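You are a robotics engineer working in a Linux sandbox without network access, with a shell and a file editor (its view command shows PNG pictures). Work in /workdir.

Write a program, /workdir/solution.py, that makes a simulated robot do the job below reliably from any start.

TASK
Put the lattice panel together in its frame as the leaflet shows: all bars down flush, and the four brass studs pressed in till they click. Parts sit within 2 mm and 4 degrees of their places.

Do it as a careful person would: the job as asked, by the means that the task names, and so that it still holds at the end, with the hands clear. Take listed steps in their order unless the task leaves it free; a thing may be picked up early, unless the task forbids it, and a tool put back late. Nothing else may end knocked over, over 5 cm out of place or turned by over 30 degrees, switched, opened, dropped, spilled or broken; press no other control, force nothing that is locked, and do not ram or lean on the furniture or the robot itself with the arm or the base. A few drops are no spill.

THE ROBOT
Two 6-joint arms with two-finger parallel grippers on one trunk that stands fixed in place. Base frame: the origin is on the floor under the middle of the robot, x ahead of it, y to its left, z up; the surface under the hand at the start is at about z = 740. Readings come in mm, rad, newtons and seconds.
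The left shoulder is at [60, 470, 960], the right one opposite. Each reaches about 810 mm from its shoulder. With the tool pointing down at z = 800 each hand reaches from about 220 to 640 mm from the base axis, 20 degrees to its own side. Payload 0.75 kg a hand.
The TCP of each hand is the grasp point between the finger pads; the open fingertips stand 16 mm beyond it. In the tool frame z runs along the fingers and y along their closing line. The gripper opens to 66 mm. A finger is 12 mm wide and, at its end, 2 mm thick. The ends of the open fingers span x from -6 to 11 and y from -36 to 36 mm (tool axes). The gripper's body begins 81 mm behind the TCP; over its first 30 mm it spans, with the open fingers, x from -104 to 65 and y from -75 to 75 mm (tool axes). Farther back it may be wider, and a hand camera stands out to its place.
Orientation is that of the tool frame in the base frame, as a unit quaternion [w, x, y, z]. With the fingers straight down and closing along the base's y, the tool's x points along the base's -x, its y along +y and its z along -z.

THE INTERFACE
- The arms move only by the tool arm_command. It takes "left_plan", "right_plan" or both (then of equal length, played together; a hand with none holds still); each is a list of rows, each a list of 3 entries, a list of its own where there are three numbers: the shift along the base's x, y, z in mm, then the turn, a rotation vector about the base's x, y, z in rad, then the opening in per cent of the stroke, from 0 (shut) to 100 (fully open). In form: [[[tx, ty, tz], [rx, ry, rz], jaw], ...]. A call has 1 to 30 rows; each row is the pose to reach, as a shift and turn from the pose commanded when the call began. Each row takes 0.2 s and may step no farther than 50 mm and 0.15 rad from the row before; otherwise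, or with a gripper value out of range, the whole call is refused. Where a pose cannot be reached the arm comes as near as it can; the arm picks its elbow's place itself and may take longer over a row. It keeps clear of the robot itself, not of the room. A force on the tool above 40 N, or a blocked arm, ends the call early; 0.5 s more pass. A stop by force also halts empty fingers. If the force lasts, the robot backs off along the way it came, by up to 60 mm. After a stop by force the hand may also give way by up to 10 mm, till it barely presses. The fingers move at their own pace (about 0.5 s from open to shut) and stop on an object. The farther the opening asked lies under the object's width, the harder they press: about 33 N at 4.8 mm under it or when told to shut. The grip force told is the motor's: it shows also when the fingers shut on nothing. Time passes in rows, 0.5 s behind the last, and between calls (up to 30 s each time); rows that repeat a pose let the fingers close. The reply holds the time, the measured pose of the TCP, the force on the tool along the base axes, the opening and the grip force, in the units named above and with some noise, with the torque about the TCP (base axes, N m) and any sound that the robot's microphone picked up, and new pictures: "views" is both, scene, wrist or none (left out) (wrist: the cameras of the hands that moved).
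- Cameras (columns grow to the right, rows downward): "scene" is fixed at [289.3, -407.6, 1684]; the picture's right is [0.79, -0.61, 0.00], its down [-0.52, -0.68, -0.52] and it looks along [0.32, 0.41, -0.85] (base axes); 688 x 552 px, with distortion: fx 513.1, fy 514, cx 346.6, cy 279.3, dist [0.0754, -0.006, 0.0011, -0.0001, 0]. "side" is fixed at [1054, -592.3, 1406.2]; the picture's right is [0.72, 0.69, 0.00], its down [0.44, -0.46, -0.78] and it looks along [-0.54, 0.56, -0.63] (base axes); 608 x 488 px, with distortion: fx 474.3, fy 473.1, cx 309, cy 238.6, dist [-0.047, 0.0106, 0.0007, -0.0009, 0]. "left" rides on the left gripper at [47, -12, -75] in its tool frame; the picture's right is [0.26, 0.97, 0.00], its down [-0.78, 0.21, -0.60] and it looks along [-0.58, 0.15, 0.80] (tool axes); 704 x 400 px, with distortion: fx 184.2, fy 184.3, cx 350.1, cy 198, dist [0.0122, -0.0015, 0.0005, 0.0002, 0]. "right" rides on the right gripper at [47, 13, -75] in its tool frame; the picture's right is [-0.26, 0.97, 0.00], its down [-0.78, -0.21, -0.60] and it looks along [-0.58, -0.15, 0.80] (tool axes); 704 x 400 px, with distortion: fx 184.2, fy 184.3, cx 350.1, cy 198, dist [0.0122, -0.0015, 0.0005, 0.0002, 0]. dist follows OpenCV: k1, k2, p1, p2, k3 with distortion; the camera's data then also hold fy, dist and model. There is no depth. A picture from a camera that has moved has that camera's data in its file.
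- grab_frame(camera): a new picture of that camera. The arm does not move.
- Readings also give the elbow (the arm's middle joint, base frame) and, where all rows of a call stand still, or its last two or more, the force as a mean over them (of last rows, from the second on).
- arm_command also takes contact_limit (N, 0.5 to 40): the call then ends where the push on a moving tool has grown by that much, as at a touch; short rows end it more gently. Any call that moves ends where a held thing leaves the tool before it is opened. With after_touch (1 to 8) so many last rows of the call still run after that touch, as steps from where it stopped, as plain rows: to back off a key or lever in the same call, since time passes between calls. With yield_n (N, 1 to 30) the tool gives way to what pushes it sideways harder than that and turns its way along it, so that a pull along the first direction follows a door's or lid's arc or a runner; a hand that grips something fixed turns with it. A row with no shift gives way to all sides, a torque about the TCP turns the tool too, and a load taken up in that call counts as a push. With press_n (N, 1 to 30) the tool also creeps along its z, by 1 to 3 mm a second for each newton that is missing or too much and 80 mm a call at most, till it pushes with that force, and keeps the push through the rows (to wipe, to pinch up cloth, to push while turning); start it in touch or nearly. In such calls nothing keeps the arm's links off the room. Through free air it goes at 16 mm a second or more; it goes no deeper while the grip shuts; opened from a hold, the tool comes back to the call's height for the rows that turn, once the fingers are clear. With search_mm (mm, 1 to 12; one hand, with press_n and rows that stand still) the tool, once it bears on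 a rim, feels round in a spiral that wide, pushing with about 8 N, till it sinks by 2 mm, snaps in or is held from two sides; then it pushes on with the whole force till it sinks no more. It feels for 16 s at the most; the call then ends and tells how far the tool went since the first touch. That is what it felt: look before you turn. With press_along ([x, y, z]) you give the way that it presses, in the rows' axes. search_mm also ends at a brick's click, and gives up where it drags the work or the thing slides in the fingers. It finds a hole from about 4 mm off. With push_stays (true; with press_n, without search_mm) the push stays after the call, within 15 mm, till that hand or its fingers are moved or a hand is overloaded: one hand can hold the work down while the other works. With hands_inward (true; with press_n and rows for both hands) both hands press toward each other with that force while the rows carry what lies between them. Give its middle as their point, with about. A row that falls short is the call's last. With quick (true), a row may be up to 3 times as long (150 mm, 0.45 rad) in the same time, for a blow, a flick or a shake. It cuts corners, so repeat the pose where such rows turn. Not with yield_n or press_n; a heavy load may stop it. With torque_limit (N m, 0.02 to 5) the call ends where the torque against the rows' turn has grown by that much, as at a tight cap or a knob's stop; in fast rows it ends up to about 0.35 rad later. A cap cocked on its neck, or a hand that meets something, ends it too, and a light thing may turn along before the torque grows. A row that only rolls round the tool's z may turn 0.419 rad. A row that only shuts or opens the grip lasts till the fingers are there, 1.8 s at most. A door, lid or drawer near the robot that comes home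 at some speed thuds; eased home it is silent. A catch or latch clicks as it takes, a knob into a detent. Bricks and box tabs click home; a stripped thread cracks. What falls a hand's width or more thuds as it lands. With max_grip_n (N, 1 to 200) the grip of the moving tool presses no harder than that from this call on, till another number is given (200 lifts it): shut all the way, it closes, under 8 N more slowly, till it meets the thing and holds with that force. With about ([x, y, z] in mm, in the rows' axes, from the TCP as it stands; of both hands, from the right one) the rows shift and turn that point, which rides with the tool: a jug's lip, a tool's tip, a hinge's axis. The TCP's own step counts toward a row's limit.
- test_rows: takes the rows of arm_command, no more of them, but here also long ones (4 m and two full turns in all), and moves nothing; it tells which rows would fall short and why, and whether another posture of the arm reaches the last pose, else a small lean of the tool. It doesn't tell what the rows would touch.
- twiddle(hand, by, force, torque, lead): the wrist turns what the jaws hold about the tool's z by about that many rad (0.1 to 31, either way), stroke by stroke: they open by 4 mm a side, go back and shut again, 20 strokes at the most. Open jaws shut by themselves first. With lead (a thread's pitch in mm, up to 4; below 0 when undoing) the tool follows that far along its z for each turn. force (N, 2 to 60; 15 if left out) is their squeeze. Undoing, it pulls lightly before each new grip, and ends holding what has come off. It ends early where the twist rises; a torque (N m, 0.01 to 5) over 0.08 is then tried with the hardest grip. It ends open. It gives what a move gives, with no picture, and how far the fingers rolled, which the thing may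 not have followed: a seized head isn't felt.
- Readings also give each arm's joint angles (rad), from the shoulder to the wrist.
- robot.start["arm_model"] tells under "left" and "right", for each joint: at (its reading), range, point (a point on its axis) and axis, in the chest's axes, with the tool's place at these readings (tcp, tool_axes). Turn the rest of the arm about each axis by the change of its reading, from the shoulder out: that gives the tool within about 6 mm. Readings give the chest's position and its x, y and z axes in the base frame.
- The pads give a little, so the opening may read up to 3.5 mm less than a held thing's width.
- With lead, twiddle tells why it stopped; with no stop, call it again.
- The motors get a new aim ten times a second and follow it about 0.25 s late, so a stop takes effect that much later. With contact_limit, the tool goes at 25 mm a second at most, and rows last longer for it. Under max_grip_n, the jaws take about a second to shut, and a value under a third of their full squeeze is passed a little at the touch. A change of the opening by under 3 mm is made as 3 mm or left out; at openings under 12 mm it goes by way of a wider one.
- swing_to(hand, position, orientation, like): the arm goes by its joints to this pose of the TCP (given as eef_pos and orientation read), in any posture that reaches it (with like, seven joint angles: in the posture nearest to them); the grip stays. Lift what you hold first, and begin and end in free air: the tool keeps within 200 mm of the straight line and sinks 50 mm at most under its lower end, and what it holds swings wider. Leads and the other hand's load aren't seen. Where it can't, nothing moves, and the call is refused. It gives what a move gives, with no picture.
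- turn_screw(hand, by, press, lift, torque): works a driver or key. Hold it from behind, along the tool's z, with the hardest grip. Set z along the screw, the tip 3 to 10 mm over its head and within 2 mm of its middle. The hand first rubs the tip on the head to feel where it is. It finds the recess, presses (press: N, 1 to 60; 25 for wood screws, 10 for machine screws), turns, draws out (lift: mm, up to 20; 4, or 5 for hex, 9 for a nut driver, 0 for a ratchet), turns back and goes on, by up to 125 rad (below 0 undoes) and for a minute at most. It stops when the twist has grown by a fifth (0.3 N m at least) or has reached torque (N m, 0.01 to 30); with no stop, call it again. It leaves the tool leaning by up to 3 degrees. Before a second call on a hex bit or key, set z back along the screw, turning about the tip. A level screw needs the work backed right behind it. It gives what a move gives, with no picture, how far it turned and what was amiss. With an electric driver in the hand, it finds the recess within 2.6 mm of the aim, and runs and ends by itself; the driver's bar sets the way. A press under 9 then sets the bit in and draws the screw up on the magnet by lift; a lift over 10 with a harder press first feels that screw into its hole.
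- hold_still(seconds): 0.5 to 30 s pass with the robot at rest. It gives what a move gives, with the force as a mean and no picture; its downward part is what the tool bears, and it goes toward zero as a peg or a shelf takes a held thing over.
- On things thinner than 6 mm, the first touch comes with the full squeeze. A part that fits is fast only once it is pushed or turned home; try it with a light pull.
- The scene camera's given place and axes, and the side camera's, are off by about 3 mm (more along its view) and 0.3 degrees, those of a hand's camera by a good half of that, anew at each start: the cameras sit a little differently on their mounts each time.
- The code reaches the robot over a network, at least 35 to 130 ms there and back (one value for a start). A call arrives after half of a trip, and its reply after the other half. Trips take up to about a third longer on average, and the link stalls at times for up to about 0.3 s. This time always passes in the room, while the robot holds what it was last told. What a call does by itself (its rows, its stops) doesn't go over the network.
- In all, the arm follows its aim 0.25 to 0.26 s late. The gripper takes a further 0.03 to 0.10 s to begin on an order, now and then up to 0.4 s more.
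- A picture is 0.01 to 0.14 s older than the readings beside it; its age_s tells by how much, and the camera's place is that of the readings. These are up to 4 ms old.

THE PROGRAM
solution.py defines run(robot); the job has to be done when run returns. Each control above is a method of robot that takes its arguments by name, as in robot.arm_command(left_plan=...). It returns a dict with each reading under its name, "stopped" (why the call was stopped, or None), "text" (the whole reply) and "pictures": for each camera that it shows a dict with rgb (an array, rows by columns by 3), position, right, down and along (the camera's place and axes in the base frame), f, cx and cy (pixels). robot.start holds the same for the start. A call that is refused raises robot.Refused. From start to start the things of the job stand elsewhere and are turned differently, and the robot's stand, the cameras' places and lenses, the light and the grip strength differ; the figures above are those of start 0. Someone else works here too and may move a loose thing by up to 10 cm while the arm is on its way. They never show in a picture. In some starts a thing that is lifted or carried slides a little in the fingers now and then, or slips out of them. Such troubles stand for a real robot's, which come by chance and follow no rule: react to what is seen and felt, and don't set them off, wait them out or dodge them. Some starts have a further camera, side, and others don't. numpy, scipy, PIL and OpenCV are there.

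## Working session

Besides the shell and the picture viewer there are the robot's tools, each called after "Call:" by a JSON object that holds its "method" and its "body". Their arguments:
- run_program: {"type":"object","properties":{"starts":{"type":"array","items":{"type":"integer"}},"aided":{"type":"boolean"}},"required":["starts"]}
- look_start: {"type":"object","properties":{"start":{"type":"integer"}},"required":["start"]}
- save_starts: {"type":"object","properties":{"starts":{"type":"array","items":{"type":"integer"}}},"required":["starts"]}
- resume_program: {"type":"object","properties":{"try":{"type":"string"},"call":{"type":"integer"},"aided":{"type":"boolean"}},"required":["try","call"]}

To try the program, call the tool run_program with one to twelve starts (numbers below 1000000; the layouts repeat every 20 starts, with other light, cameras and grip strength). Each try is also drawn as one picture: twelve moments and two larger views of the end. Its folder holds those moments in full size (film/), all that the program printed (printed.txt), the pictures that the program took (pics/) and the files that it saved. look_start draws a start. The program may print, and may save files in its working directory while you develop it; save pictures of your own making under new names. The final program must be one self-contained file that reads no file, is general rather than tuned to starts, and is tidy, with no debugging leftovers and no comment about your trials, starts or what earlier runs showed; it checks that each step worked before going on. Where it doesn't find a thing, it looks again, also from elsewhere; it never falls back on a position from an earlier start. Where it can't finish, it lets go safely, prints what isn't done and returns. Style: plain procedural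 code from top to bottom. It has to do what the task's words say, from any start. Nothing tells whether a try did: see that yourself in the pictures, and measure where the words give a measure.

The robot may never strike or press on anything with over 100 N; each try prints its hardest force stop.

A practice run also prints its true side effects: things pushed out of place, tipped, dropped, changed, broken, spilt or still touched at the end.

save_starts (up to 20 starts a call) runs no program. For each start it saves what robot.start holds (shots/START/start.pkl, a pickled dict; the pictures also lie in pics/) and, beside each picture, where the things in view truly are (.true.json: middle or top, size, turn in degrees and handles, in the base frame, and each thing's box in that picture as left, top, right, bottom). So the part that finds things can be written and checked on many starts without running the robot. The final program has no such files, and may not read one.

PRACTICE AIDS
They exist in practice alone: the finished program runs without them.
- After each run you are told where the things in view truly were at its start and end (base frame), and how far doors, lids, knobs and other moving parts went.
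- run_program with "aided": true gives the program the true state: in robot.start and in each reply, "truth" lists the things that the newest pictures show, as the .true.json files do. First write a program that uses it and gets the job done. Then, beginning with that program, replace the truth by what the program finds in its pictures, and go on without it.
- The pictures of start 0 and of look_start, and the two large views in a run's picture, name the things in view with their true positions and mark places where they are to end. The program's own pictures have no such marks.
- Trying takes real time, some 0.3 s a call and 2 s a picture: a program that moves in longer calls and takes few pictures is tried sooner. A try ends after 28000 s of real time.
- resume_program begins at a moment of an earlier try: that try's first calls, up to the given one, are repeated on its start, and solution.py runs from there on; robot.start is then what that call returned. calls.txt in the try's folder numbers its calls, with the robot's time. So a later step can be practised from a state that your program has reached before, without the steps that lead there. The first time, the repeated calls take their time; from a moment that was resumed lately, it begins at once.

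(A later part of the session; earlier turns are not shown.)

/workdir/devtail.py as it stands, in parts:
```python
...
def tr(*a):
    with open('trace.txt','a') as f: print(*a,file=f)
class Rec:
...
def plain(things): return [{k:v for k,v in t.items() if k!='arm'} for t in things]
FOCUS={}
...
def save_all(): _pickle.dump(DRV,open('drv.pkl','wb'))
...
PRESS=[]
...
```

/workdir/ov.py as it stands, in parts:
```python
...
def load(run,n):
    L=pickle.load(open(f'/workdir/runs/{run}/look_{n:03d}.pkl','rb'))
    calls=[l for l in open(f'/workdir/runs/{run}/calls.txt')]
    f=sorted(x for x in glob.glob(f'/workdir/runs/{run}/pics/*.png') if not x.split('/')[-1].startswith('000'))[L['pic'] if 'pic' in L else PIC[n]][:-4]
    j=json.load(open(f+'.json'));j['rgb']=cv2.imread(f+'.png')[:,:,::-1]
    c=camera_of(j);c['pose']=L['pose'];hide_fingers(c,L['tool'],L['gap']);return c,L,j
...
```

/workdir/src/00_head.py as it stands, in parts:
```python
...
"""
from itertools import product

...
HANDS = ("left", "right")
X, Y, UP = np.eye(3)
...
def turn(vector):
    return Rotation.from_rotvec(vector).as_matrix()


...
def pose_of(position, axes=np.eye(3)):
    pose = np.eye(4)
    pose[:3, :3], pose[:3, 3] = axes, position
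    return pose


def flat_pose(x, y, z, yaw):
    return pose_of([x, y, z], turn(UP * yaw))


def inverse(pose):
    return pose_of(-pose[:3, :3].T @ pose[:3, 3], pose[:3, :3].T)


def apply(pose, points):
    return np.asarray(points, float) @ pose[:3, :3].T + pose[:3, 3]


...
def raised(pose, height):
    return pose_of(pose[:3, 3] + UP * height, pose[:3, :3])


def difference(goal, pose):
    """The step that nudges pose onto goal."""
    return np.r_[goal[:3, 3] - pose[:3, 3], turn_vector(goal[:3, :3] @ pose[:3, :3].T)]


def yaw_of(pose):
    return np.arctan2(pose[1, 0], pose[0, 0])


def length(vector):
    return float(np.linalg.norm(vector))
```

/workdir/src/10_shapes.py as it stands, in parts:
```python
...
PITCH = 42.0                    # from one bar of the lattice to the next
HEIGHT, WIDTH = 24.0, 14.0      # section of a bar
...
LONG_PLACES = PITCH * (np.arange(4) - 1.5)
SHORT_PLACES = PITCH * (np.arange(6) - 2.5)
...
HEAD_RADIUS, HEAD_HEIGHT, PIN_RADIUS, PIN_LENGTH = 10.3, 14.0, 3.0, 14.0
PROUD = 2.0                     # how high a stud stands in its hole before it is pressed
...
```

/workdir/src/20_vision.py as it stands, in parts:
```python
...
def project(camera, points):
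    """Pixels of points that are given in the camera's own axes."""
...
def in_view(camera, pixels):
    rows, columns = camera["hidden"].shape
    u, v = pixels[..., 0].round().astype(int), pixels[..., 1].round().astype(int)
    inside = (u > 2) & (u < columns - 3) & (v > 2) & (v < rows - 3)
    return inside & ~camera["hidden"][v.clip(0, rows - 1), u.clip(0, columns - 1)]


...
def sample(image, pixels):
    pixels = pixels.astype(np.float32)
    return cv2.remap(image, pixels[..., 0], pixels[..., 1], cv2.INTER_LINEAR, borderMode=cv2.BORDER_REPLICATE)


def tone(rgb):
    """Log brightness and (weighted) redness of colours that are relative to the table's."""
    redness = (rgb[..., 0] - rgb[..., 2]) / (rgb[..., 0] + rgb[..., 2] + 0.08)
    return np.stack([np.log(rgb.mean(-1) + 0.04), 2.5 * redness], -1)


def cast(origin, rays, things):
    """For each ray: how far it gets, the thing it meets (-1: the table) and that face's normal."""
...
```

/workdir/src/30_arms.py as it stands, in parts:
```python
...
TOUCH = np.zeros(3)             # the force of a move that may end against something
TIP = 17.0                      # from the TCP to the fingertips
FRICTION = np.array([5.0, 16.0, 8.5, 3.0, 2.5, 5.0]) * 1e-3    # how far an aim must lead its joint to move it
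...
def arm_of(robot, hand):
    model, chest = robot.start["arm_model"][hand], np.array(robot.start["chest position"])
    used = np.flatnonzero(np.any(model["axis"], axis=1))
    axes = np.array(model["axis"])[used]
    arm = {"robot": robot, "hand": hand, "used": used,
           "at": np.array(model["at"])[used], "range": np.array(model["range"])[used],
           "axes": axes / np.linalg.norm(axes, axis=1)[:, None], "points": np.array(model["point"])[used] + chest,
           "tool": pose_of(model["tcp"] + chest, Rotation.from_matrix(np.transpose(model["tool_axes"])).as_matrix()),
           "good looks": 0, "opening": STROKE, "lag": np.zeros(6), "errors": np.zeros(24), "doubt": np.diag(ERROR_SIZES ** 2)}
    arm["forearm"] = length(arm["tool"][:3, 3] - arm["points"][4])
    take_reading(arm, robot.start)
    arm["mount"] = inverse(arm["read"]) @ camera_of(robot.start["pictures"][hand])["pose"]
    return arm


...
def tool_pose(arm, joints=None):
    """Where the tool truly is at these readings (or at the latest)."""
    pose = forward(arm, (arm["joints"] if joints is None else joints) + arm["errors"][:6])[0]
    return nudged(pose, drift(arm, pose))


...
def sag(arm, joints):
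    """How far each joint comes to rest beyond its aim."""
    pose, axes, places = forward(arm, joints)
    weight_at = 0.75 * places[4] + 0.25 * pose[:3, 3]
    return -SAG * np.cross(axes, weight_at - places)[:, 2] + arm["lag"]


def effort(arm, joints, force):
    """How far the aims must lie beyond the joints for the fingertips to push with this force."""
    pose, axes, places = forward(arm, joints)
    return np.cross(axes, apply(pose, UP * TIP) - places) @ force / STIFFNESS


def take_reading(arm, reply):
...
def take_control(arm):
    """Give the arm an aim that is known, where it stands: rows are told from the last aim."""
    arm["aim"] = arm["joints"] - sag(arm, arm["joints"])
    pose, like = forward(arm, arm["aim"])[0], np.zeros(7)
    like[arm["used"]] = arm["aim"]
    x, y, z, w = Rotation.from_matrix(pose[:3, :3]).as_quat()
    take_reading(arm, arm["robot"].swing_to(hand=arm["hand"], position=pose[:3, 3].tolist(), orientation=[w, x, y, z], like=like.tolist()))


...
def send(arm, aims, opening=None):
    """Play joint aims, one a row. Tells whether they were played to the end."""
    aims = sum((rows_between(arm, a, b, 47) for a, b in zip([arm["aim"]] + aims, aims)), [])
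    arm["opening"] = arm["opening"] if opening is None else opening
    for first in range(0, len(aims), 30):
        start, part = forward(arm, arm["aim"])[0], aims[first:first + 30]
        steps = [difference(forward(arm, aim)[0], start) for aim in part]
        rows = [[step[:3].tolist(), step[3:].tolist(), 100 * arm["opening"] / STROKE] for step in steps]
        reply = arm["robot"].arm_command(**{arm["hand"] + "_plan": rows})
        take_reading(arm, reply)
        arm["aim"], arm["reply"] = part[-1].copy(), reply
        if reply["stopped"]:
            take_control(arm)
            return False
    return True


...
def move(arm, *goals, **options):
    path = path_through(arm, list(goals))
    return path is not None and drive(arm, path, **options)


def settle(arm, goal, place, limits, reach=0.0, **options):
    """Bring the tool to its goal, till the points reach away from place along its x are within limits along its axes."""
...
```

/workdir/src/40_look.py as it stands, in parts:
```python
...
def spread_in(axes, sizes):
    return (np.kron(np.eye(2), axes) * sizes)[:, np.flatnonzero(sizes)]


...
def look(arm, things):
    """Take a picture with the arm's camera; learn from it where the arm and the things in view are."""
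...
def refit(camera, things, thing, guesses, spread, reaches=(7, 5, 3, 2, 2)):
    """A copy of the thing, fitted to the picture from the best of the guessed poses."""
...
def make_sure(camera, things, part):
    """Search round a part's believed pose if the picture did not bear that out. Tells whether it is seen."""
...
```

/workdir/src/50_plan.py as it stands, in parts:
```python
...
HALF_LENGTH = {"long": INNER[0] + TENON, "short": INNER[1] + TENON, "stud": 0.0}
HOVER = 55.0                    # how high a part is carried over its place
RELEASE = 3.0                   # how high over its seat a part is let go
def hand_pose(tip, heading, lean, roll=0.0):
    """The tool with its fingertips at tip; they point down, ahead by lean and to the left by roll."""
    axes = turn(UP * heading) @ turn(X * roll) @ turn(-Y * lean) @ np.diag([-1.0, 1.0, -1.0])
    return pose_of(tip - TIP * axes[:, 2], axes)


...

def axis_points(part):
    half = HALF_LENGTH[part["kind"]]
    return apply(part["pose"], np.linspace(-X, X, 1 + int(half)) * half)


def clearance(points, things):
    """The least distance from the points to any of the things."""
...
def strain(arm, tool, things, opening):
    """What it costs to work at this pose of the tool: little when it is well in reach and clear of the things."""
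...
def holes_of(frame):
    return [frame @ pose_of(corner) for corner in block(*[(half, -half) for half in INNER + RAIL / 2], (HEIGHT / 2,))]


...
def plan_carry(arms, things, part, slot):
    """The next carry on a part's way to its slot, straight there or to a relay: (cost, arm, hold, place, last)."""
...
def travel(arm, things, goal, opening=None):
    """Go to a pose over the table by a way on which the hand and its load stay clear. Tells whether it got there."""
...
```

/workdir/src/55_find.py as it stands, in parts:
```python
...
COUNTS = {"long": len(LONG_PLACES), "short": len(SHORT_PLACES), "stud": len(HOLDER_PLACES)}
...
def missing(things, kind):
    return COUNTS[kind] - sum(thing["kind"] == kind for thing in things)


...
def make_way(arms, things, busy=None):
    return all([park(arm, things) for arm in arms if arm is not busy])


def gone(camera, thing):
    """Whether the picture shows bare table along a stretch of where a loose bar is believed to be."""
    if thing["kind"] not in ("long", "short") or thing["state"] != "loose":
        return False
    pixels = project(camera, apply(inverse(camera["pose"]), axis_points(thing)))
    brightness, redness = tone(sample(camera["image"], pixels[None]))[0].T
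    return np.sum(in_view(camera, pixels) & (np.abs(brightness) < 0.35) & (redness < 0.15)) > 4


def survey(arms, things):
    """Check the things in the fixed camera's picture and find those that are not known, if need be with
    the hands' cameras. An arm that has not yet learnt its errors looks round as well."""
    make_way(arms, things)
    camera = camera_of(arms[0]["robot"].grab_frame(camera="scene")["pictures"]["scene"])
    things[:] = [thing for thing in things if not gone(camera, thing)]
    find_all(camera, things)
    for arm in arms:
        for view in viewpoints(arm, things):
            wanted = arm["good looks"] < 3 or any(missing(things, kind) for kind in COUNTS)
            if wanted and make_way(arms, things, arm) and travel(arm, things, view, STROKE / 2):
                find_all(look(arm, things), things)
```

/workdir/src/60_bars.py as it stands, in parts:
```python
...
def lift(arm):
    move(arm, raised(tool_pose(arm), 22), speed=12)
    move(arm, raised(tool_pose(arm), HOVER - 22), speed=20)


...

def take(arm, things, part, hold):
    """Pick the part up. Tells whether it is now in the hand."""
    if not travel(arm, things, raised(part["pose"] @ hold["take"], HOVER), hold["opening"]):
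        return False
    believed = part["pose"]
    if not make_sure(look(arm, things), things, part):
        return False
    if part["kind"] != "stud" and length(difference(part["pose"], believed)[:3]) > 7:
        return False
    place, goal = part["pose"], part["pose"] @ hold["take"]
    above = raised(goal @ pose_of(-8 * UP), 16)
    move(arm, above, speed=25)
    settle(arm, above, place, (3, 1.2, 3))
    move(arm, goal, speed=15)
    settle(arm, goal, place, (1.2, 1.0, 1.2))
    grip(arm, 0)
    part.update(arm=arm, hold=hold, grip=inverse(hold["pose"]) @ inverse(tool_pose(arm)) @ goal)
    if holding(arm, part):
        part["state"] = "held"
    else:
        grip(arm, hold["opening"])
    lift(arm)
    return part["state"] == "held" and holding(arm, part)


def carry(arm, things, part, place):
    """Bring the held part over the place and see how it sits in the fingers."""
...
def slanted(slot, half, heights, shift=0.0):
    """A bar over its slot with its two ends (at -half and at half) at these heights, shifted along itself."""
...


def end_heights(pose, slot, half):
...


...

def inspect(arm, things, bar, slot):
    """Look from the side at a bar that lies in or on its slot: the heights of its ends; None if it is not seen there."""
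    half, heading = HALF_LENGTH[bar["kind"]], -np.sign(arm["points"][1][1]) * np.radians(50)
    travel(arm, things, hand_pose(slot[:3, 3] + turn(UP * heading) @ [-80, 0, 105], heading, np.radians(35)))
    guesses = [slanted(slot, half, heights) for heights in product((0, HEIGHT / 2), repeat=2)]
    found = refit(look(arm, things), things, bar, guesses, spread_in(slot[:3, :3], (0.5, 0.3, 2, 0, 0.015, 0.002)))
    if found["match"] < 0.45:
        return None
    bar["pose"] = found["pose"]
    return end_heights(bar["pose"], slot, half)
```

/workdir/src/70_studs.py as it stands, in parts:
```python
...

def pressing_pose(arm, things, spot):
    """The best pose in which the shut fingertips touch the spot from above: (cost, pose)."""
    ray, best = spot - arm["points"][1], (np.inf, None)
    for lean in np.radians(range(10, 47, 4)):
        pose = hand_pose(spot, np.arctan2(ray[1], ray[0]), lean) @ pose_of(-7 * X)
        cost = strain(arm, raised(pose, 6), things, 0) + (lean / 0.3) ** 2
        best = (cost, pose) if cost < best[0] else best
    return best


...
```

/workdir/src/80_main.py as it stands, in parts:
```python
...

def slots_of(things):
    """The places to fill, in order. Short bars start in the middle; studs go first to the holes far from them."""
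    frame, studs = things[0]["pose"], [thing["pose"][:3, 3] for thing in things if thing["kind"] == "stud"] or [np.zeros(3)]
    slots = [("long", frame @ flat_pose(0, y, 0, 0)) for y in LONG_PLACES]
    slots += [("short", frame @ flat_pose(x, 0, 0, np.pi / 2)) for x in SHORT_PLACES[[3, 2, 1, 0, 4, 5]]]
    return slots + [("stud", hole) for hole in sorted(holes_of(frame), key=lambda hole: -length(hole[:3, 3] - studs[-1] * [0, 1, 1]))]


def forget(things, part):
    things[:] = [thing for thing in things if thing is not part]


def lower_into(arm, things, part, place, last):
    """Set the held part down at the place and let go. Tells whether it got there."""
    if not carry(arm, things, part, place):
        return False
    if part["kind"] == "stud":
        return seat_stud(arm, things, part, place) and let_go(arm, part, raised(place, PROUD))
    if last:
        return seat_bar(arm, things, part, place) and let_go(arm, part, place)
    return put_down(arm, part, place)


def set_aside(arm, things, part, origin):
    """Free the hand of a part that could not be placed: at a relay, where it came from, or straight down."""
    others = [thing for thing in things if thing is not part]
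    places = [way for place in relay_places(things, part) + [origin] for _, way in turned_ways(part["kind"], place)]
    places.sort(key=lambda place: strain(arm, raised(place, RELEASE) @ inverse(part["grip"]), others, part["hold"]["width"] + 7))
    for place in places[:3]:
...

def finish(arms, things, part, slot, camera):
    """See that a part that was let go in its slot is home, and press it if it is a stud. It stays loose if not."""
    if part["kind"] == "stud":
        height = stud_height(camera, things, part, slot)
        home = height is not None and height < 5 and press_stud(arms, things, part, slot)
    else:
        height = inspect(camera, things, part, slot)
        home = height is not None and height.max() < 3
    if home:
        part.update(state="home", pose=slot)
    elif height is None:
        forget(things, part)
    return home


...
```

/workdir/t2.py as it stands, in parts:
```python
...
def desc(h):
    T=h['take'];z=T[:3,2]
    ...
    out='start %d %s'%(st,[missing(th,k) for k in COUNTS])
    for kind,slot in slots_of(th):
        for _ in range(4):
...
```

```bash
cd /workdir; python3 - <<'EOF'
def sub(f,a,b):
    s=open(f).read();assert s.count(a)==1,(f,a,s.count(a));open(f,'w').write(s.replace(a,b))
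def cut(f,a,b,new):
    s=open(f).read();i=s.index(a);j=s.index(b,i) if b else len(s);open(f,'w').write(s[:i]+new+s[j:])

sub('src/50_plan.py','''def axis_points(part):
    half = HALF_LENGTH[part["kind"]]
''','''def axis_points(part, beyond=0):
    half = HALF_LENGTH[part["kind"]] + beyond
''')
cut('src/55_find.py','def gone(','def survey(','''def displaced(camera, things, thing, beyond=0):
    """Whether the picture shows bare table along the top of a loose bar, or wood beyond its ends."""
    if thing["kind"] not in ("long", "short") or thing["state"] != "loose":
        return False
    eye, points = camera["pose"][:3, 3], axis_points(thing, beyond) + UP * (WIDTH / 2 + 3 * abs(thing["pose"][2, 2]))
    pixels = project(camera, apply(inverse(camera["pose"]), points))
    rgb = sample(camera["image"], pixels[None])[0]
    brightness, redness = tone(rgb).T
    bare = (np.abs(brightness) < 0.35) & (redness < 0.15) & np.all(rgb < camera["glare"], axis=1)
    wrong = np.where(cast(eye, points - eye, things)[1] < 0, (redness > 0.3) & (beyond > 0), bare)
    return np.sum(wrong & in_view(camera, pixels)) > 6


''')
sub('src/55_find.py','if not gone(camera, thing)]','if not displaced(camera, things, thing)]')

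sub('src/30_arms.py','"good looks": 0, ','"good looks": 0, "clicks": 0, ')
sub('src/30_arms.py','''    take_reading(arm, arm["robot"].swing_to(hand=arm["hand"], position=pose[:3, 3].tolist(), orientation=[w, x, y, z], like=like.tolist()))
''','''    with suppress(arm["robot"].Refused):
        take_reading(arm, arm["robot"].swing_to(hand=arm["hand"], position=pose[:3, 3].tolist(), orientation=[w, x, y, z], like=like.tolist()))
''')
sub('src/30_arms.py','''        reply = arm["robot"].arm_command(**{arm["hand"] + "_plan": rows})
        take_reading(arm, reply)
        arm["aim"], arm["reply"] = part[-1].copy(), reply
''','''        try:
            reply = arm["robot"].arm_command(**{arm["hand"] + "_plan": rows})
        except arm["robot"].Refused:
            return False
        take_reading(arm, reply)
        arm["aim"] = part[-1].copy()
        arm["clicks"] += any(word in str(reply.get("heard")) for word in ("snap", "click"))
''')
sub('src/00_head.py','from itertools import product','from contextlib import suppress\nfrom itertools import product')

cut('src/60_bars.py','def take(','    place, goal = part["pose"]','''def forget(things, part):
    things[:] = [thing for thing in things if thing is not part]


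def take(arm, things, part, hold):
    """Pick the part up. Tells whether it is now in the hand.

    A bar that seems to have been moved is left alone, once, for the fixed camera to see where it is.
    """
    if not travel(arm, things, raised(part["pose"] @ hold["take"], HOVER), hold["opening"]):
        return False
    believed, camera = part["pose"], look(arm, things)
    if not make_sure(camera, things, part):
        forget(things, part)
        return False
    shifted = part["kind"] != "stud" and length(difference(part["pose"], believed)[:3]) > 7
    part["doubted"] = not part.get("doubted") and (shifted or displaced(camera, things, part, 40))
    if part["doubted"]:
        return False
''')
cut('src/60_bars.py','def inspect(',None,'''def inspect(arms, things, bar, slot):
    """Look from the side at a bar that lies in or on its slot: the heights of its ends; None if no hand sees it there."""
    half = HALF_LENGTH[bar["kind"]]
    guesses = [slanted(slot, half, heights) for heights in product((0, HEIGHT / 2), repeat=2)]
    for arm in sorted(arms, key=lambda arm: length(difference(tool_pose(arm), slot)[:3])):
        heading = -np.sign(arm["points"][1][1]) * np.radians(50)
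        view = hand_pose(slot[:3, 3] + turn(UP * heading) @ [-80, 0, 105], heading, np.radians(35))
        if make_way(arms, things, arm) and travel(arm, things, view):
            found = refit(look(arm, things), things, bar, guesses, spread_in(slot[:3, :3], (0.5, 0.3, 2, 0, 0.015, 0.002)))
            if found["match"] > 0.45:
                bar["pose"] = found["pose"]
                return end_heights(bar["pose"], slot, half)
    return None
''')

cut('src/70_studs.py','def pressing_pose(',None,'''# ---------------------------------------------------------------- pressing home

def pressing_pose(arm, things, spot):
    """The best pose in which the shut fingertips touch the spot from above: (cost, pose)."""
    ray, best = spot - arm["points"][1], (np.inf, None)
    for lean in np.radians(range(10, 47, 4)):
        pose = hand_pose(spot, np.arctan2(ray[1], ray[0]), lean) @ pose_of(-7 * X)
        cost = strain(arm, raised(pose, 6), things, 0) + (lean / 0.3) ** 2
        best = (cost, pose) if cost < best[0] else best
    return best


def reach_over(arms, things, spots):
    """Bring shut fingertips over the first of the spots that a hand reaches: that arm, and its pose to touch the spot."""
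    for spot in spots:
        _, goal, arm = min((pressing_pose(arm, things, spot) + (arm,) for arm in arms), key=lambda choice: choice[0])
        if goal is not None and make_way(arms, things, arm) and travel(arm, things, raised(goal, 40), 0):
            return arm, goal
    return None, None


def press(arm, goal, forces):
    """Touch down at the goal and push harder step by step, keeping the fingertips on the spot. Tells whether it clicked."""
    clicks, spot = arm["clicks"], apply(goal, UP * TIP)
    move(arm, raised(goal, 4), speed=15)
    settle(arm, raised(goal, 4), pose_of(spot), (1, 1, 2))
    move(arm, raised(goal, -1), speed=3, force=TOUCH)
    joints, back = arm["joints"], np.zeros(3)
    for force in forces:
        push = effort(arm, joints, back - UP * force)
        played = send(arm, [joints - sag(arm, joints) + push + 0.7 * push.clip(-FRICTION, FRICTION)] * 3)
        slip = (apply(tool_pose(arm), UP * TIP) - spot) * [1, 1, 0]
        if arm["clicks"] > clicks or not played or length(slip) > 6:
            break
        back -= 0.8 * slip
    send(arm, [joints - sag(arm, joints)] * 2)
    lift(arm)
    return arm["clicks"] > clicks


def finish_bar(arms, things, bar, slot):
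    """See that a bar in its slot is flush, and press its higher end down if it is not. Tells whether it is."""
    for presses in range(3):
        heights = inspect(arms, things, bar, slot)
        if heights is None:
            forget(things, bar)
            return False
        if heights.max() < (3 if presses else 1.8):
            return True
        if presses == 2 or heights.max() > HEIGHT / 2 + 3:
            return False
        way = np.sign(heights[1] - heights[0]) * PITCH * X
        teeth_in = np.arange(HALF_LENGTH[bar["kind"]] // PITCH, -1, -1)
        arm, goal = reach_over(arms, things, apply(bar["pose"], np.outer(teeth_in, way) + UP * HEIGHT / 2))
        if arm:
            look(arm, things)
            press(arm, goal, (5, 10, 15))


def finish_stud(arms, things, stud, hole):
    """Press a stud that stands in its hole till it clicks. Tells whether it is home."""
    for presses in range(3):
        arm, goal = reach_over(arms, things, [apply(hole, UP * (PROUD + HEAD_HEIGHT))])
        if arm is None:
            return False
        guesses = [raised(hole, height) for height in (0, PROUD, 8)]
        found = refit(look(arm, things), things, stud, guesses, spread_in(np.eye(3), (0.3, 0.3, 2, 0, 0, 0)))
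        if found["match"] < 0.45:
            forget(things, stud)
            return False
        height = found["pose"][2, 3] - hole[2, 3]
        if presses and height < 0.45 * PROUD or press(arm, raised(goal, max(height - PROUD, 0)), range(8, 41, 4)):
            return True
    return False
''')

cut('src/80_main.py','NAMES =','def lower_into(','''def slots_of(things):
    """The places to fill, in order.

    Short bars start in the middle, and a second round sees that they are all still flush. The studs go
    first to the holes that are far from them.
    """
    frame, studs = things[0]["pose"], [thing["pose"][:3, 3] for thing in things if thing["kind"] == "stud"] or [np.zeros(3)]
    slots = [("long", frame @ flat_pose(0, y, 0, 0)) for y in LONG_PLACES]
    slots += [("short", frame @ flat_pose(x, 0, 0, np.pi / 2)) for x in SHORT_PLACES[[3, 2, 1, 0, 4, 5, 5, 4, 3, 2, 1, 0]]]
    return slots + [("stud", hole) for hole in sorted(holes_of(frame), key=lambda hole: -length(hole[:3, 3] - studs[-1] * [0, 1, 1]))]


''')
cut('src/80_main.py','def finish(',None,'''def bring(arms, things, kind, slot):
    """Take a loose part one carry nearer to the slot. One that lies in the way, on the frame, goes first."""
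    parts = [thing for thing in things if thing["kind"] == kind and thing["state"] == "loose"]
    in_the_way = [part for part in parts if kind != "stud" and clearance(axis_points(part), things[:1]) < HEIGHT]
    plans = [plan_carry(arms, things, part, slot) + (part,) for part in in_the_way or parts]
    _, arm, hold, place, last, part = min(plans + [(1e3, None, None, None, None, None)], key=lambda plan: plan[0])
    if arm is not None and make_way(arms, things, arm):
        origin = part["pose"]
        if not (take(arm, things, part, hold) and lower_into(arm, things, part, place, last)):
            hold["cost"] += 0.5
        if part["state"] == "held":
            set_aside(arm, things, part, origin)


def finish(arms, things, kind, slot):
    """If a part lies in the slot, see that it is home there. Tells whether it is."""
    for part in things:
        offset = inverse(slot) @ part["pose"]
        if part["kind"] == kind and length(offset[:2, 3]) < 5 and offset[2, 2] > 0.95 and (kind == "stud" or abs(offset[0, 0]) > 0.99):
            part["state"] = "loose"
            if (finish_stud if kind == "stud" else finish_bar)(arms, things, part, slot):
                part.update(state="home", pose=slot)
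            return part["state"] == "home"
    return False


def fill(arms, things, kind, slot):
    """Bring a part of this kind home in the slot, carry by carry. Tells whether that was done."""
    for _ in range(10):
        if finish(arms, things, kind, slot):
            return True
        survey(arms, things)
        bring(arms, things, kind, slot)
    return finish(arms, things, kind, slot)


def run(robot):
    arms, things = [arm_of(robot, hand) for hand in HANDS], []
    for arm in arms:
        take_control(arm)
    survey(arms, things)
    done = bool(things) and all(fill(arms, things, kind, slot) for kind, slot in slots_of(things))
    make_way(arms, things)
    if done:
        print("Done: all bars are flush and the four studs have clicked.")
    else:
        home = [thing["kind"] for thing in things if thing["state"] == "home"]
        left = [COUNTS[kind] - home.count(kind) for kind in ("long", "short", "stud")]
        print("Not done: {} long bars, {} short bars and {} studs are not home.".format(*left))
''')
EOF
cat > exp22.py <<'EOF'
RESUME=None
def wrap(name,pre=None,post=None):
    f=globals()[name]
    def g(*a,**k):
        if pre: pre(*a,**k)
        r=f(*a,**k)
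        if post: post(r,*a,**k)
        return r
    globals()[name]=g
G={}
def save_state(arms,things,*a):
    n=arms[0]['robot'].n
    A=[{k:v for k,v in a.items() if k not in('robot','reply')} for a in arms]
    _pickle.dump((A,plain(things),n),open('state_%03d.pkl'%n,'wb'))
def pre_take(arm,things,part,hold):
    tr('TAKE call',arm['robot'].n,'t %.0f'%arm['robot'].t,part['kind'],part['pose'][:3,3],arm['hand'],desc(hold),'strain %.1f'%strain(arm,part['pose']@hold['take'],[t for t in things if t is not part],hold['opening']));FOCUS.update(part=part,place=part['pose'])
wrap('take',pre_take,lambda r,arm,things,part,hold:tr('  took',r,arm['gap'],'DOUBTED' if part.get('doubted') else ''))
def pre_lower(arm,things,part,place,last):
    tr('  TO',place[:2,3],last,'strain %.1f'%strain(arm,raised(place,RELEASE)@inverse(part['grip']),[t for t in things if t is not part],part['hold']['width']+7));FOCUS.update(part=part,place=place)
wrap('lower_into',pre_lower,lambda r,arm,*a:tr('  lowered',r,'call',arm['robot'].n) if r else tr('  LOWER FAILED call',arm['robot'].n,arm['gap']))
def names(things): return ' '.join('%s(%.0f,%.0f,%.0f%s)'%(t['kind'][:2],*t['pose'][:2,3],np.degrees(yaw_of(t['pose'])),'' if t['pose'][2,2]>.99 else ' ROLLED %.1f'%t['pose'][2,2]) for t in things)
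def pre_survey(arms,things): G['arms']=arms;FOCUS.clear();save_state(arms,things);G['before']=list(things);G['n']=arms[0]['robot'].n
def post_survey(r,arms,things):
    new=[t for t in things if not any(t is u for u in G['before'])];old=[t for t in G['before'] if not any(t is u for u in things)];miss=[missing(things,k) for k in COUNTS]
    tr('SURVEY call' if new or old or any(miss) else '  survey',G['n'],'-',arms[0]['robot'].n,'missing',miss,'gone',names(old),'new',names(new))
wrap('survey',pre_survey,post_survey)
wrap('set_aside',lambda *a:tr('SET ASIDE'))
def pre_finish(arms,things,part,slot): save_state(arms,things);FOCUS.update(part=part,place=slot);tr('  finish call',arms[0]['robot'].n,slot[:2,3])
for f in ('finish_bar','finish_stud'): wrap(f,pre_finish,lambda r,*a:tr('  home' if r else '  NOT HOME'))
wrap('inspect',None,lambda r,*a:tr('  heights',r))
wrap('press',lambda arm,goal,f:tr('  PRESS',arm['hand'],apply(goal,UP*TIP)))
wrap('forget',lambda things,part:tr('  FORGET',names([part])))
wrap('travel',None,lambda r,*a,**k:None if r else tr('  TRAVEL FAILED'))
wrap('dip',lambda arm,bar,slot,aside:tr('  DIP AGAIN',aside) if aside else None)
GAPS=[]
wrap('take_reading',None,lambda r,arm,reply:GAPS.append((getattr(arm['robot'],'n',0),arm['hand'],arm['gap'],reply.get('t'))))
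_run=run
def run(robot):
    robot=Rec(robot)
    try:
        if not RESUME: return _run(robot)
        arms,things,robot.n=_pickle.load(open('/workdir/runs/%s/state_%03d.pkl'%RESUME,'rb'));G['arms']=arms
        for a in arms: a['robot']=robot;a.setdefault('clicks',0)
        for kind,slot in slots_of(things):
            if not any(t['state']=='home' and length(t['pose'][:3,3]-slot[:3,3])<5 for t in things) and not fill(arms,things,kind,slot): tr('GAVE UP');break
        make_way(arms,things)
    finally: save_all();_pickle.dump(GAPS,open('gaps.pkl','wb'));tr('END call',robot.n,'t %.0f'%robot.t,'cpu %.0f'%_time.process_time())
EOF
./mk.sh exp22.py; cat > t2b.sh <<'EOF'
python3 t2.py q 0 1 2 3 4 5 6 7 8 9 > /tmp/q1.txt 2>&1 &
python3 t2.py q 10 11 12 13 14 15 16 17 18 19 > /tmp/q2.txt 2>&1; wait; cat /tmp/q1.txt /tmp/q2.txt
EOF
sed -i 's/for kind,slot in slots_of(th):/for kind,slot in slots_of(th)[:10]+slots_of(th)[16:]:/' t2.py; time OMP_NUM_THREADS=1 sh t2b.sh
```

```text
start 0 [0, 0, 0] r1 r5 R10 l4 R12 l6 l3 l1 l1 l2 Lr11 r2 Lr12 r0 R15 l6 R15 l6 r7 r3
start 1 [0, 0, 0] r2 r4 R10 l4 R12 l6 l3 l1 l1 l1 Lr11 r2 Lr12 r0 R15 l6 R15 l6 r7 r3
start 2 [0, 0, 0] r2 r5 R10 l4 R12 l6 l3 l1 l1 l1 Lr11 r2 Lr12 r0 R15 l6 R15 l6 r7 r3
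start 3 [0, 0, 0] r1 r5 R10 l4 R13 l6 l2 l1 l1 l1 Lr11 r2 Lr12 r0 R15 l6 R15 l6 r7 r3
start 4 [0, 0, 0] r2 r5 R10 l4 R12 l6 l2 l1 l1 l1 Lr11 r2 Lr12 r0 R15 l6 R15 l6 r7 r3
start 5 [0, 0, 0] r2 r5 R10 l4 R13 l6 l3 l1 l1 l2 Lr11 r2 Lr12 r0 R15 l6 R15 l6 r7 r3
start 6 [0, 0, 0] r1 r6 R10 l4 R13 l6 l3 l1 l1 l1 Lr11 r2 Lr10 r0 R15 l6 R15 l6 r7 r3
start 7 [0, 0, 0] r1 r5 R10 l4 R12 l6 l3 l1 l1 l1 Lr11 r2 Lr12 r0 R15 l6 R15 l6 r7 r3
start 8 [0, 0, 0] r2 r5 R10 l4 R12 l6 l3 l1 l1 l1 Lr11 r2 Lr12 r0 R15 l6 R15 l6 r7 r3
start 9 [0, 0, 0] r2 r5 R10 l4 R12 l6 l2 l1 l1 l1 Lr11 r2 Lr12 r0 R15 l6 R15 l6 r7 r3
start 10 [0, 0, 0] r2 r5 R10 l4 R13 l6 l3 l1 l1 l1 Lr11 r2 Lr15 r0 R15 l6 R15 l6 r7 r3
start 11 [0, 0, 0] r1 r5 R10 l4 R13 l6 l2 l1 l1 l1 Lr11 r2 Lr12 r0 R15 l6 R15 l6 r7 r3
start 12 [0, 0, 0] r2 r5 R10 l4 R12 l6 l2 l1 l1 l1 Lr11 r2 Lr12 r0 R15 l6 R15 l6 r7 r3
start 13 [0, 0, 0] r2 r5 R10 l4 R13 l6 l2 l1 l1 l1 Lr11 r2 Lr12 r0 R15 l6 R15 l6 r7 r3
start 14 [0, 0, 0] r2 r5 R10 l4 R12 l6 l3 l1 l1 l1 Lr11 r2 Lr12 r0 R15 l6 R15 l6 r7 r3
start 15 [0, 0, 0] r1 r5 R10 l4 R12 l6 l3 l1 l1 l1 Lr11 r2 Lr12 r0 R15 l6 R15 l6 r7 r3
start 16 [0, 0, 0] r2 r5 R10 l4 R12 l6 l2 l1 l1 l1 Lr11 r2 Lr12 r0 R15 l6 R15 l6 r7 r3
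start 17 [0, 0, 0] r2 r4 R10 l4 R12 l6 l3 l1 l1 l1 Lr11 r2 Lr16 r0 R15 l6 R15 l6 r7 r3
start 18 [0, 0, 0] r2 r5 R10 l4 R12 l6 l3 l1 l1 l1 l10 L9 r0 R15 l6 R15 l6 r7 r3
start 19 [0, 0, 0] r1 r5 R10 l4 R12 l6 l2 l1 l1 l1 Lr11 r2 Lr12 r0 R15 l6 R15 l6 r7 r3
real	2m45.324s
user	5m24.963s
sys	0m0.341s
```

Call:
{"method": "run_program", "body": {"starts": [0,3]}}

```text
start 0: the program ran to its end; ended at 1462 s after 947 calls; force stops 0; side effects: none; picture: runs/022_start0/film.png
truly, at the start (base frame, mm): long teak bar middle [702.0, -189.0, 752.0], turned 3.0 degrees; long teak bar middle [606.0, -230.0, 752.0], turned -1.0 degrees; long teak bar middle [622.0, -280.0, 752.0], turned -2.0 degrees; long teak bar middle [629.0, -328.0, 752.0], turned -4.0 degrees; short ash bar middle [369.0, 285.0, 752.0], turned -75.0 degrees; short ash bar middle [491.0, 403.0, 752.0], turned -85.0 degrees; short ash bar middle [563.0, 361.0, 752.0], turned -95.0 degrees; short ash bar middle [612.0, 410.0, 752.0], turned -93.0 degrees; short ash bar middle [656.0, 396.0, 752.0], turned -91.0 degrees; short ash bar middle [692.0, 386.0, 752.0], turned -90.0 degrees; brass stud middle [509.0, -380.0, 758.0], turned -90.0 degrees; brass stud middle [561.0, -380.0, 758.0], turned -90.0 degrees; brass stud middle [613.0, -380.0, 758.0], turned -90.0 degrees; brass stud middle [665.0, -380.0, 758.0], turned -90.0 degrees; lattice frame middle [572.0, 40.0, 752.0], turned -90.0 degrees
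truly, at the end (base frame, mm): long teak bar middle [551.0, 40.0, 752.0], turned 90.0 degrees; long teak bar middle [635.0, 40.0, 752.0], turned 90.0 degrees; long teak bar middle [509.0, 40.0, 752.0], turned 90.0 degrees; long teak bar middle [593.0, 40.0, 752.0], turned 90.0 degrees; short ash bar middle [572.0, 145.0, 752.0], turned 0.0 degrees; short ash bar middle [572.0, 61.0, 752.0], turned 0.0 degrees; short ash bar middle [572.0, 19.0, 752.0], turned 0.0 degrees; short ash bar middle [572.0, 103.0, 752.0], turned 0.0 degrees; short ash bar middle [572.0, -23.0, 752.0], turned 180.0 degrees; short ash bar middle [572.0, -65.0, 752.0], turned 180.0 degrees; brass stud middle [461.0, -113.0, 764.0], turned -106.0 degrees; brass stud middle [683.0, -113.0, 764.0], turned -151.0 degrees; brass stud middle [462.0, 193.0, 764.0], turned 31.0 degrees; brass stud middle [684.0, 193.0, 764.0], turned 16.0 degrees; tool tray middle [395.0, -700.0, 757.0], turned -90.0 degrees; pocket level middle [467.0, -700.0, 760.0], turned -87.0 degrees
Done: all bars are flush and the four studs have clicked.

start 3: the program ran to its end; ended at 2065 s after 1292 calls; force stops 0; side effects: none; picture: runs/022_start3/film.png
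truly, at the start (base frame, mm): long teak bar middle [604.0, -181.0, 752.0], turned -3.0 degrees; long teak bar middle [585.0, -221.0, 752.0], turned 1.0 degrees; long teak bar middle [586.0, -265.0, 752.0], turned 0.0 degrees; long teak bar middle [620.0, -320.0, 752.0], turned 3.0 degrees; short ash bar middle [448.0, 380.0, 752.0], turned -77.0 degrees; short ash bar middle [533.0, 420.0, 752.0], turned -89.0 degrees; short ash bar middle [576.0, 347.0, 752.0], turned -91.0 degrees; short ash bar middle [612.0, 369.0, 752.0], turned -90.0 degrees; short ash bar middle [649.0, 353.0, 752.0], turned -93.0 degrees; short ash bar middle [702.0, 376.0, 752.0], turned -89.0 degrees; brass stud middle [509.0, -380.0, 758.0], turned -90.0 degrees; brass stud middle [561.0, -380.0, 758.0], turned -90.0 degrees; brass stud middle [613.0, -380.0, 758.0], turned -90.0 degrees; brass stud middle [665.0, -380.0, 758.0], turned -90.0 degrees; lattice frame middle [572.0, 40.0, 752.0], turned -90.0 degrees
truly, at the end (base frame, mm): long teak bar middle [510.0, 40.0, 752.0], turned 90.0 degrees; long teak bar middle [552.0, 40.0, 752.0], turned 90.0 degrees; long teak bar middle [636.0, 40.0, 752.0], turned 90.0 degrees; long teak bar middle [594.0, 40.0, 752.0], turned 90.0 degrees; short ash bar middle [572.0, 145.0, 752.0], turned 180.0 degrees; short ash bar middle [572.0, 61.0, 752.0], turned -180.0 degrees; short ash bar middle [572.0, 103.0, 752.0], turned -180.0 degrees; short ash bar middle [572.0, 19.0, 752.0], turned 0.0 degrees; short ash bar middle [573.0, -23.0, 752.0], turned -180.0 degrees; short ash bar middle [573.0, -65.0, 752.0], turned -180.0 degrees; brass stud middle [684.0, -113.0, 764.0], turned -28.0 degrees; brass stud middle [461.0, 193.0, 764.0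], turned -60.0 degrees; brass stud middle [683.0, 193.0, 764.0], turned -62.0 degrees; brass stud middle [393.0, -95.0, 749.0], turned -68.0 degrees; tool tray middle [395.0, -700.0, 757.0], turned -90.0 degrees; pocket level middle [467.0, -700.0, 760.0], turned -87.0 degrees
Not done: 0 long bars, 0 short bars and 1 studs are not home.
```

```bash
cd /workdir; cat > tv.sh <<'EOF'
#!/bin/sh
grep -E "^[A-Z]|took|TO |lowered|LOWER|home|HOME|FAILED|AGAIN|STOPPED|KEYS|heights|PRESS|FORGET|SOUND" /workdir/runs/$1/trace.txt | cut -c1-${2:-200}
EOF
chmod +x tv.sh; ./tv.sh 022_start0
```

```text
SURVEY call 2 - 18 missing [0, 0, 0] gone  new fr(574,48,-90) ho(589,-372,0) st(511,-373,0) st(563,-373,0) st(616,-373,0) st(668,-373,0) sh(370,294,105) sh(493,410,95) sh(613,418,87) sh(565,369,85) sh
TAKE call 20 t 44 long [ 703.9 -181.3  752. ] right side k=-1 lean=35 head=-0 strain 0.1
  took True 13.1 
  TO [511.   47.7] True strain 0.2
  DIP AGAIN 0.7
  DIP AGAIN -0.7
  LOWER FAILED call 64 13.2
SET ASIDE
  TO [ 703.9 -181.3] False strain 0.5
  lowered True call 73
TAKE call 75 t 127 long [ 703.9 -181.3  752. ] right side k=-2 lean=25 head=-0 strain 0.0
  took True 13.2 
  TO [511.   47.7] True strain 0.1
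  DIP AGAIN 0.7
  DIP AGAIN -0.7
  LOWER FAILED call 115 13.2
SET ASIDE
  TO [ 703.9 -181.3] False strain 0.0
  lowered True call 124
TAKE call 126 t 206 long [ 608.8 -221.5  752. ] right side k=-2 lean=20 head=-0 strain 0.3
  took True 13.2 
  TO [511.   47.7] True strain 1.0
  DIP AGAIN 0.7
  DIP AGAIN -0.7
  LOWER FAILED call 172 13.2
SET ASIDE
  TO [ 608.8 -221.5] False strain 0.1
  lowered True call 182
TAKE call 184 t 289 long [ 704.1 -180.2  752. ] right side k=-2 lean=25 head=-0 strain 0.1
  FORGET lo(704,-180,3)
  took False 25.2 
SURVEY call 186 - 188 missing [0, 0, 0] gone  new lo(774,-182,3)
TAKE call 188 t 299 long [ 625.4 -272.1  752. ] right side k=2 lean=20 head=180 strain 0.5
  took True 13.2 
  TO [511.   47.7] True strain 0.8
  DIP AGAIN 0.7
  DIP AGAIN -0.7
  LOWER FAILED call 240 13.2
SET ASIDE
  TO [ 625.4 -272.1] False strain 0.0
  lowered True call 250
TAKE call 252 t 390 long [ 625.4 -272.1  752. ] right side k=2 lean=25 head=180 strain 1.1
  took True 13.2 
  TO [511.   47.7] True strain 0.1
  DIP AGAIN 0.7
  DIP AGAIN -0.7
  lowered True call 295
  heights [ 0.1 -0.2]
  home
TAKE call 299 t 459 long [ 773.5 -180.7  752. ] right side k=-2 lean=40 head=-0 strain 1.3
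  took True 13.1 
  TO [553.   47.7] True strain 0.8
  lowered True call 325
  heights [ 0.6 -0.2]
  home
TAKE call 329 t 508 long [ 632.4 -321.3  752. ] right side k=0 lean=15 head=180 strain 0.0
  took True 13.2 
  TO [395.1  -2.5] False strain 0.1
  lowered True call 346
TAKE call 348 t 542 long [395.1  -2.5 752. ] left side k=-2 lean=40 head=-0 strain 0.7
  took True 13.2 
  TO [595.   47.8] True strain 1.6
  DIP AGAIN 0.7
  DIP AGAIN -0.7
  lowered True call 386
  heights [-0.1 -0.1]
  home
TAKE call 390 t 604 long [ 609.6 -220.7  752. ] right side k=0 lean=15 head=-0 strain 0.0
  took True 13.2 
  TO [395.2 -52.5] False strain 0.1
  lowered True call 410
TAKE call 412 t 640 long [395.2 -52.5 752. ] left tooth k=2 lean=35 head=-90 strain 0.3
  took True 26.3 
  TO [637.   47.9] True strain 0.3
  DIP AGAIN 0.7
  lowered True call 442
  heights [-0.1  0.1]
  home
TAKE call 446 t 692 short [564.2 368.8 752. ] left side k=2 lean=20 head=180 strain 0.4
  took True 13.1 
  TO [574.   26.8] True strain 2.2
  lowered True call 470
  heights [ 0.5 -0.2]
  home
TAKE call 474 t 738 short [493.8 410.8 752. ] left side k=2 lean=10 head=180 strain 0.3
  took True 13.1 
  TO [574.   68.8] True strain 0.9
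  lowered True call 501
  heights [-0.  -0.3]
  home
TAKE call 505 t 786 short [613.6 418.6 752. ] left side k=2 lean=10 head=180 strain 0.3
  took True 13.1 
  TO [573.9 110.8] True strain 0.4
  lowered True call 533
  heights [0.3 0.1]
  home
TAKE call 537 t 835 short [371.1 293.6 752. ] left side k=2 lean=10 head=180 strain 1.3
  took True 13.1 
  TO [573.8 152.8] True strain 1.5
  lowered True call 568
  heights [ 0.5 -0.9]
  home
TAKE call 572 t 887 short [657.9 405.2 752. ] left side k=0 lean=15 head=180 roll=15 strain 0.3
  took True 13.1 
  TO [394.9  97.5] False strain 0.1
  lowered True call 593
TAKE call 595 t 924 short [394.9  97.5 752. ] right side k=-2 lean=20 head=-0 strain 0.1
  took True 13.1 
  TO [574.1 -15.2] True strain 2.1
  lowered True call 625
  heights [ 0.7 -0.9]
  home
TAKE call 629 t 977 short [694.2 394.7 752. ] left side k=0 lean=15 head=180 roll=25 strain 0.3
  took True 13.2 
  TO [395.1  -2.5] False strain 0.1
  lowered True call 644
TAKE call 646 t 1007 short [395.1  -2.5 752. ] right side k=-2 lean=10 head=-0 strain 0.1
  took True 13.1 
  TO [574.2 -57.2] True strain 0.7
  DIP AGAIN 0.7
  DIP AGAIN -0.7
  LOWER FAILED call 699 13.1
SET ASIDE
  TO [394.9  97.5] False strain 0.0
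  lowered True call 708
TAKE call 710 t 1100 short [394.9  97.5 752. ] right side k=-2 lean=15 head=-0 strain 0.1
  took True 13.1 
  TO [574.2 -57.2] True strain 0.4
  lowered True call 738
  heights [ 7.4 -0.3]
  PRESS right [495.6 -52.7 771.7]
  heights [ 0.8 -0.7]
  home
  heights [ 0.8 -0.6]
  home
  heights [ 0.5 -0.6]
  home
  heights [-0.2 -0.2]
  home
  heights [-0.2 -0.3]
  home
  heights [ 0.3 -0.7]
  home
  heights [-0.  -0.2]
  home
TAKE call 771 t 1187 stud [ 668.5 -373.4  758. ] right side k=0 lean=15 head=-0 strain 3.0
  took True 19.5 
  TO [ 463.2 -105.4] False strain 0.2
  lowered True call 792
TAKE call 794 t 1224 stud [ 463.2 -105.4  766. ] left tooth k=0 lean=40 head=-100 strain 1.8
  took True 19.2 
  TO [684.8 201. ] True strain 0.5
  lowered True call 818
  PRESS left [690.1 198.7 783.9]
   KEYS call 828 {'heard': 'snap'}
  home
TAKE call 833 t 1284 stud [ 615.8 -372.8  758. ] right side k=0 lean=15 head=-0 strain 3.0
  took True 19.5 
  TO [ 463.2 -105.4] False strain 0.0
  lowered True call 850
TAKE call 852 t 1315 stud [ 463.2 -105.4  766. ] left tooth k=0 lean=40 head=-100 strain 1.9
  took True 19.2 
  TO [462.8 200.6] True strain 0.6
  lowered True call 869
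  PRESS left [468.5 196.8 781.2]
   KEYS call 877 {'heard': 'snap'}
  home
TAKE call 882 t 1364 stud [ 564.3 -372.1  758. ] right tooth k=0 lean=45 head=80 strain 3.5
  took True 19.2 
  TO [ 685.2 -105. ] True strain 1.2
  lowered True call 905
  PRESS right [ 689.7 -102.4  784.7]
   KEYS call 914 {'heard': 'snap'}
  home
TAKE call 919 t 1420 stud [ 511.9 -373.8  758. ] right tooth k=0 lean=15 head=60 strain 3.1
  took True 19.5 
  TO [ 463.2 -105.4] True strain 0.0
  lowered True call 937
  PRESS right [ 468.4 -100.8  781.2]
   KEYS call 943 {'heard': 'snap'}
  home
END call 947 t 1462 cpu 88
```

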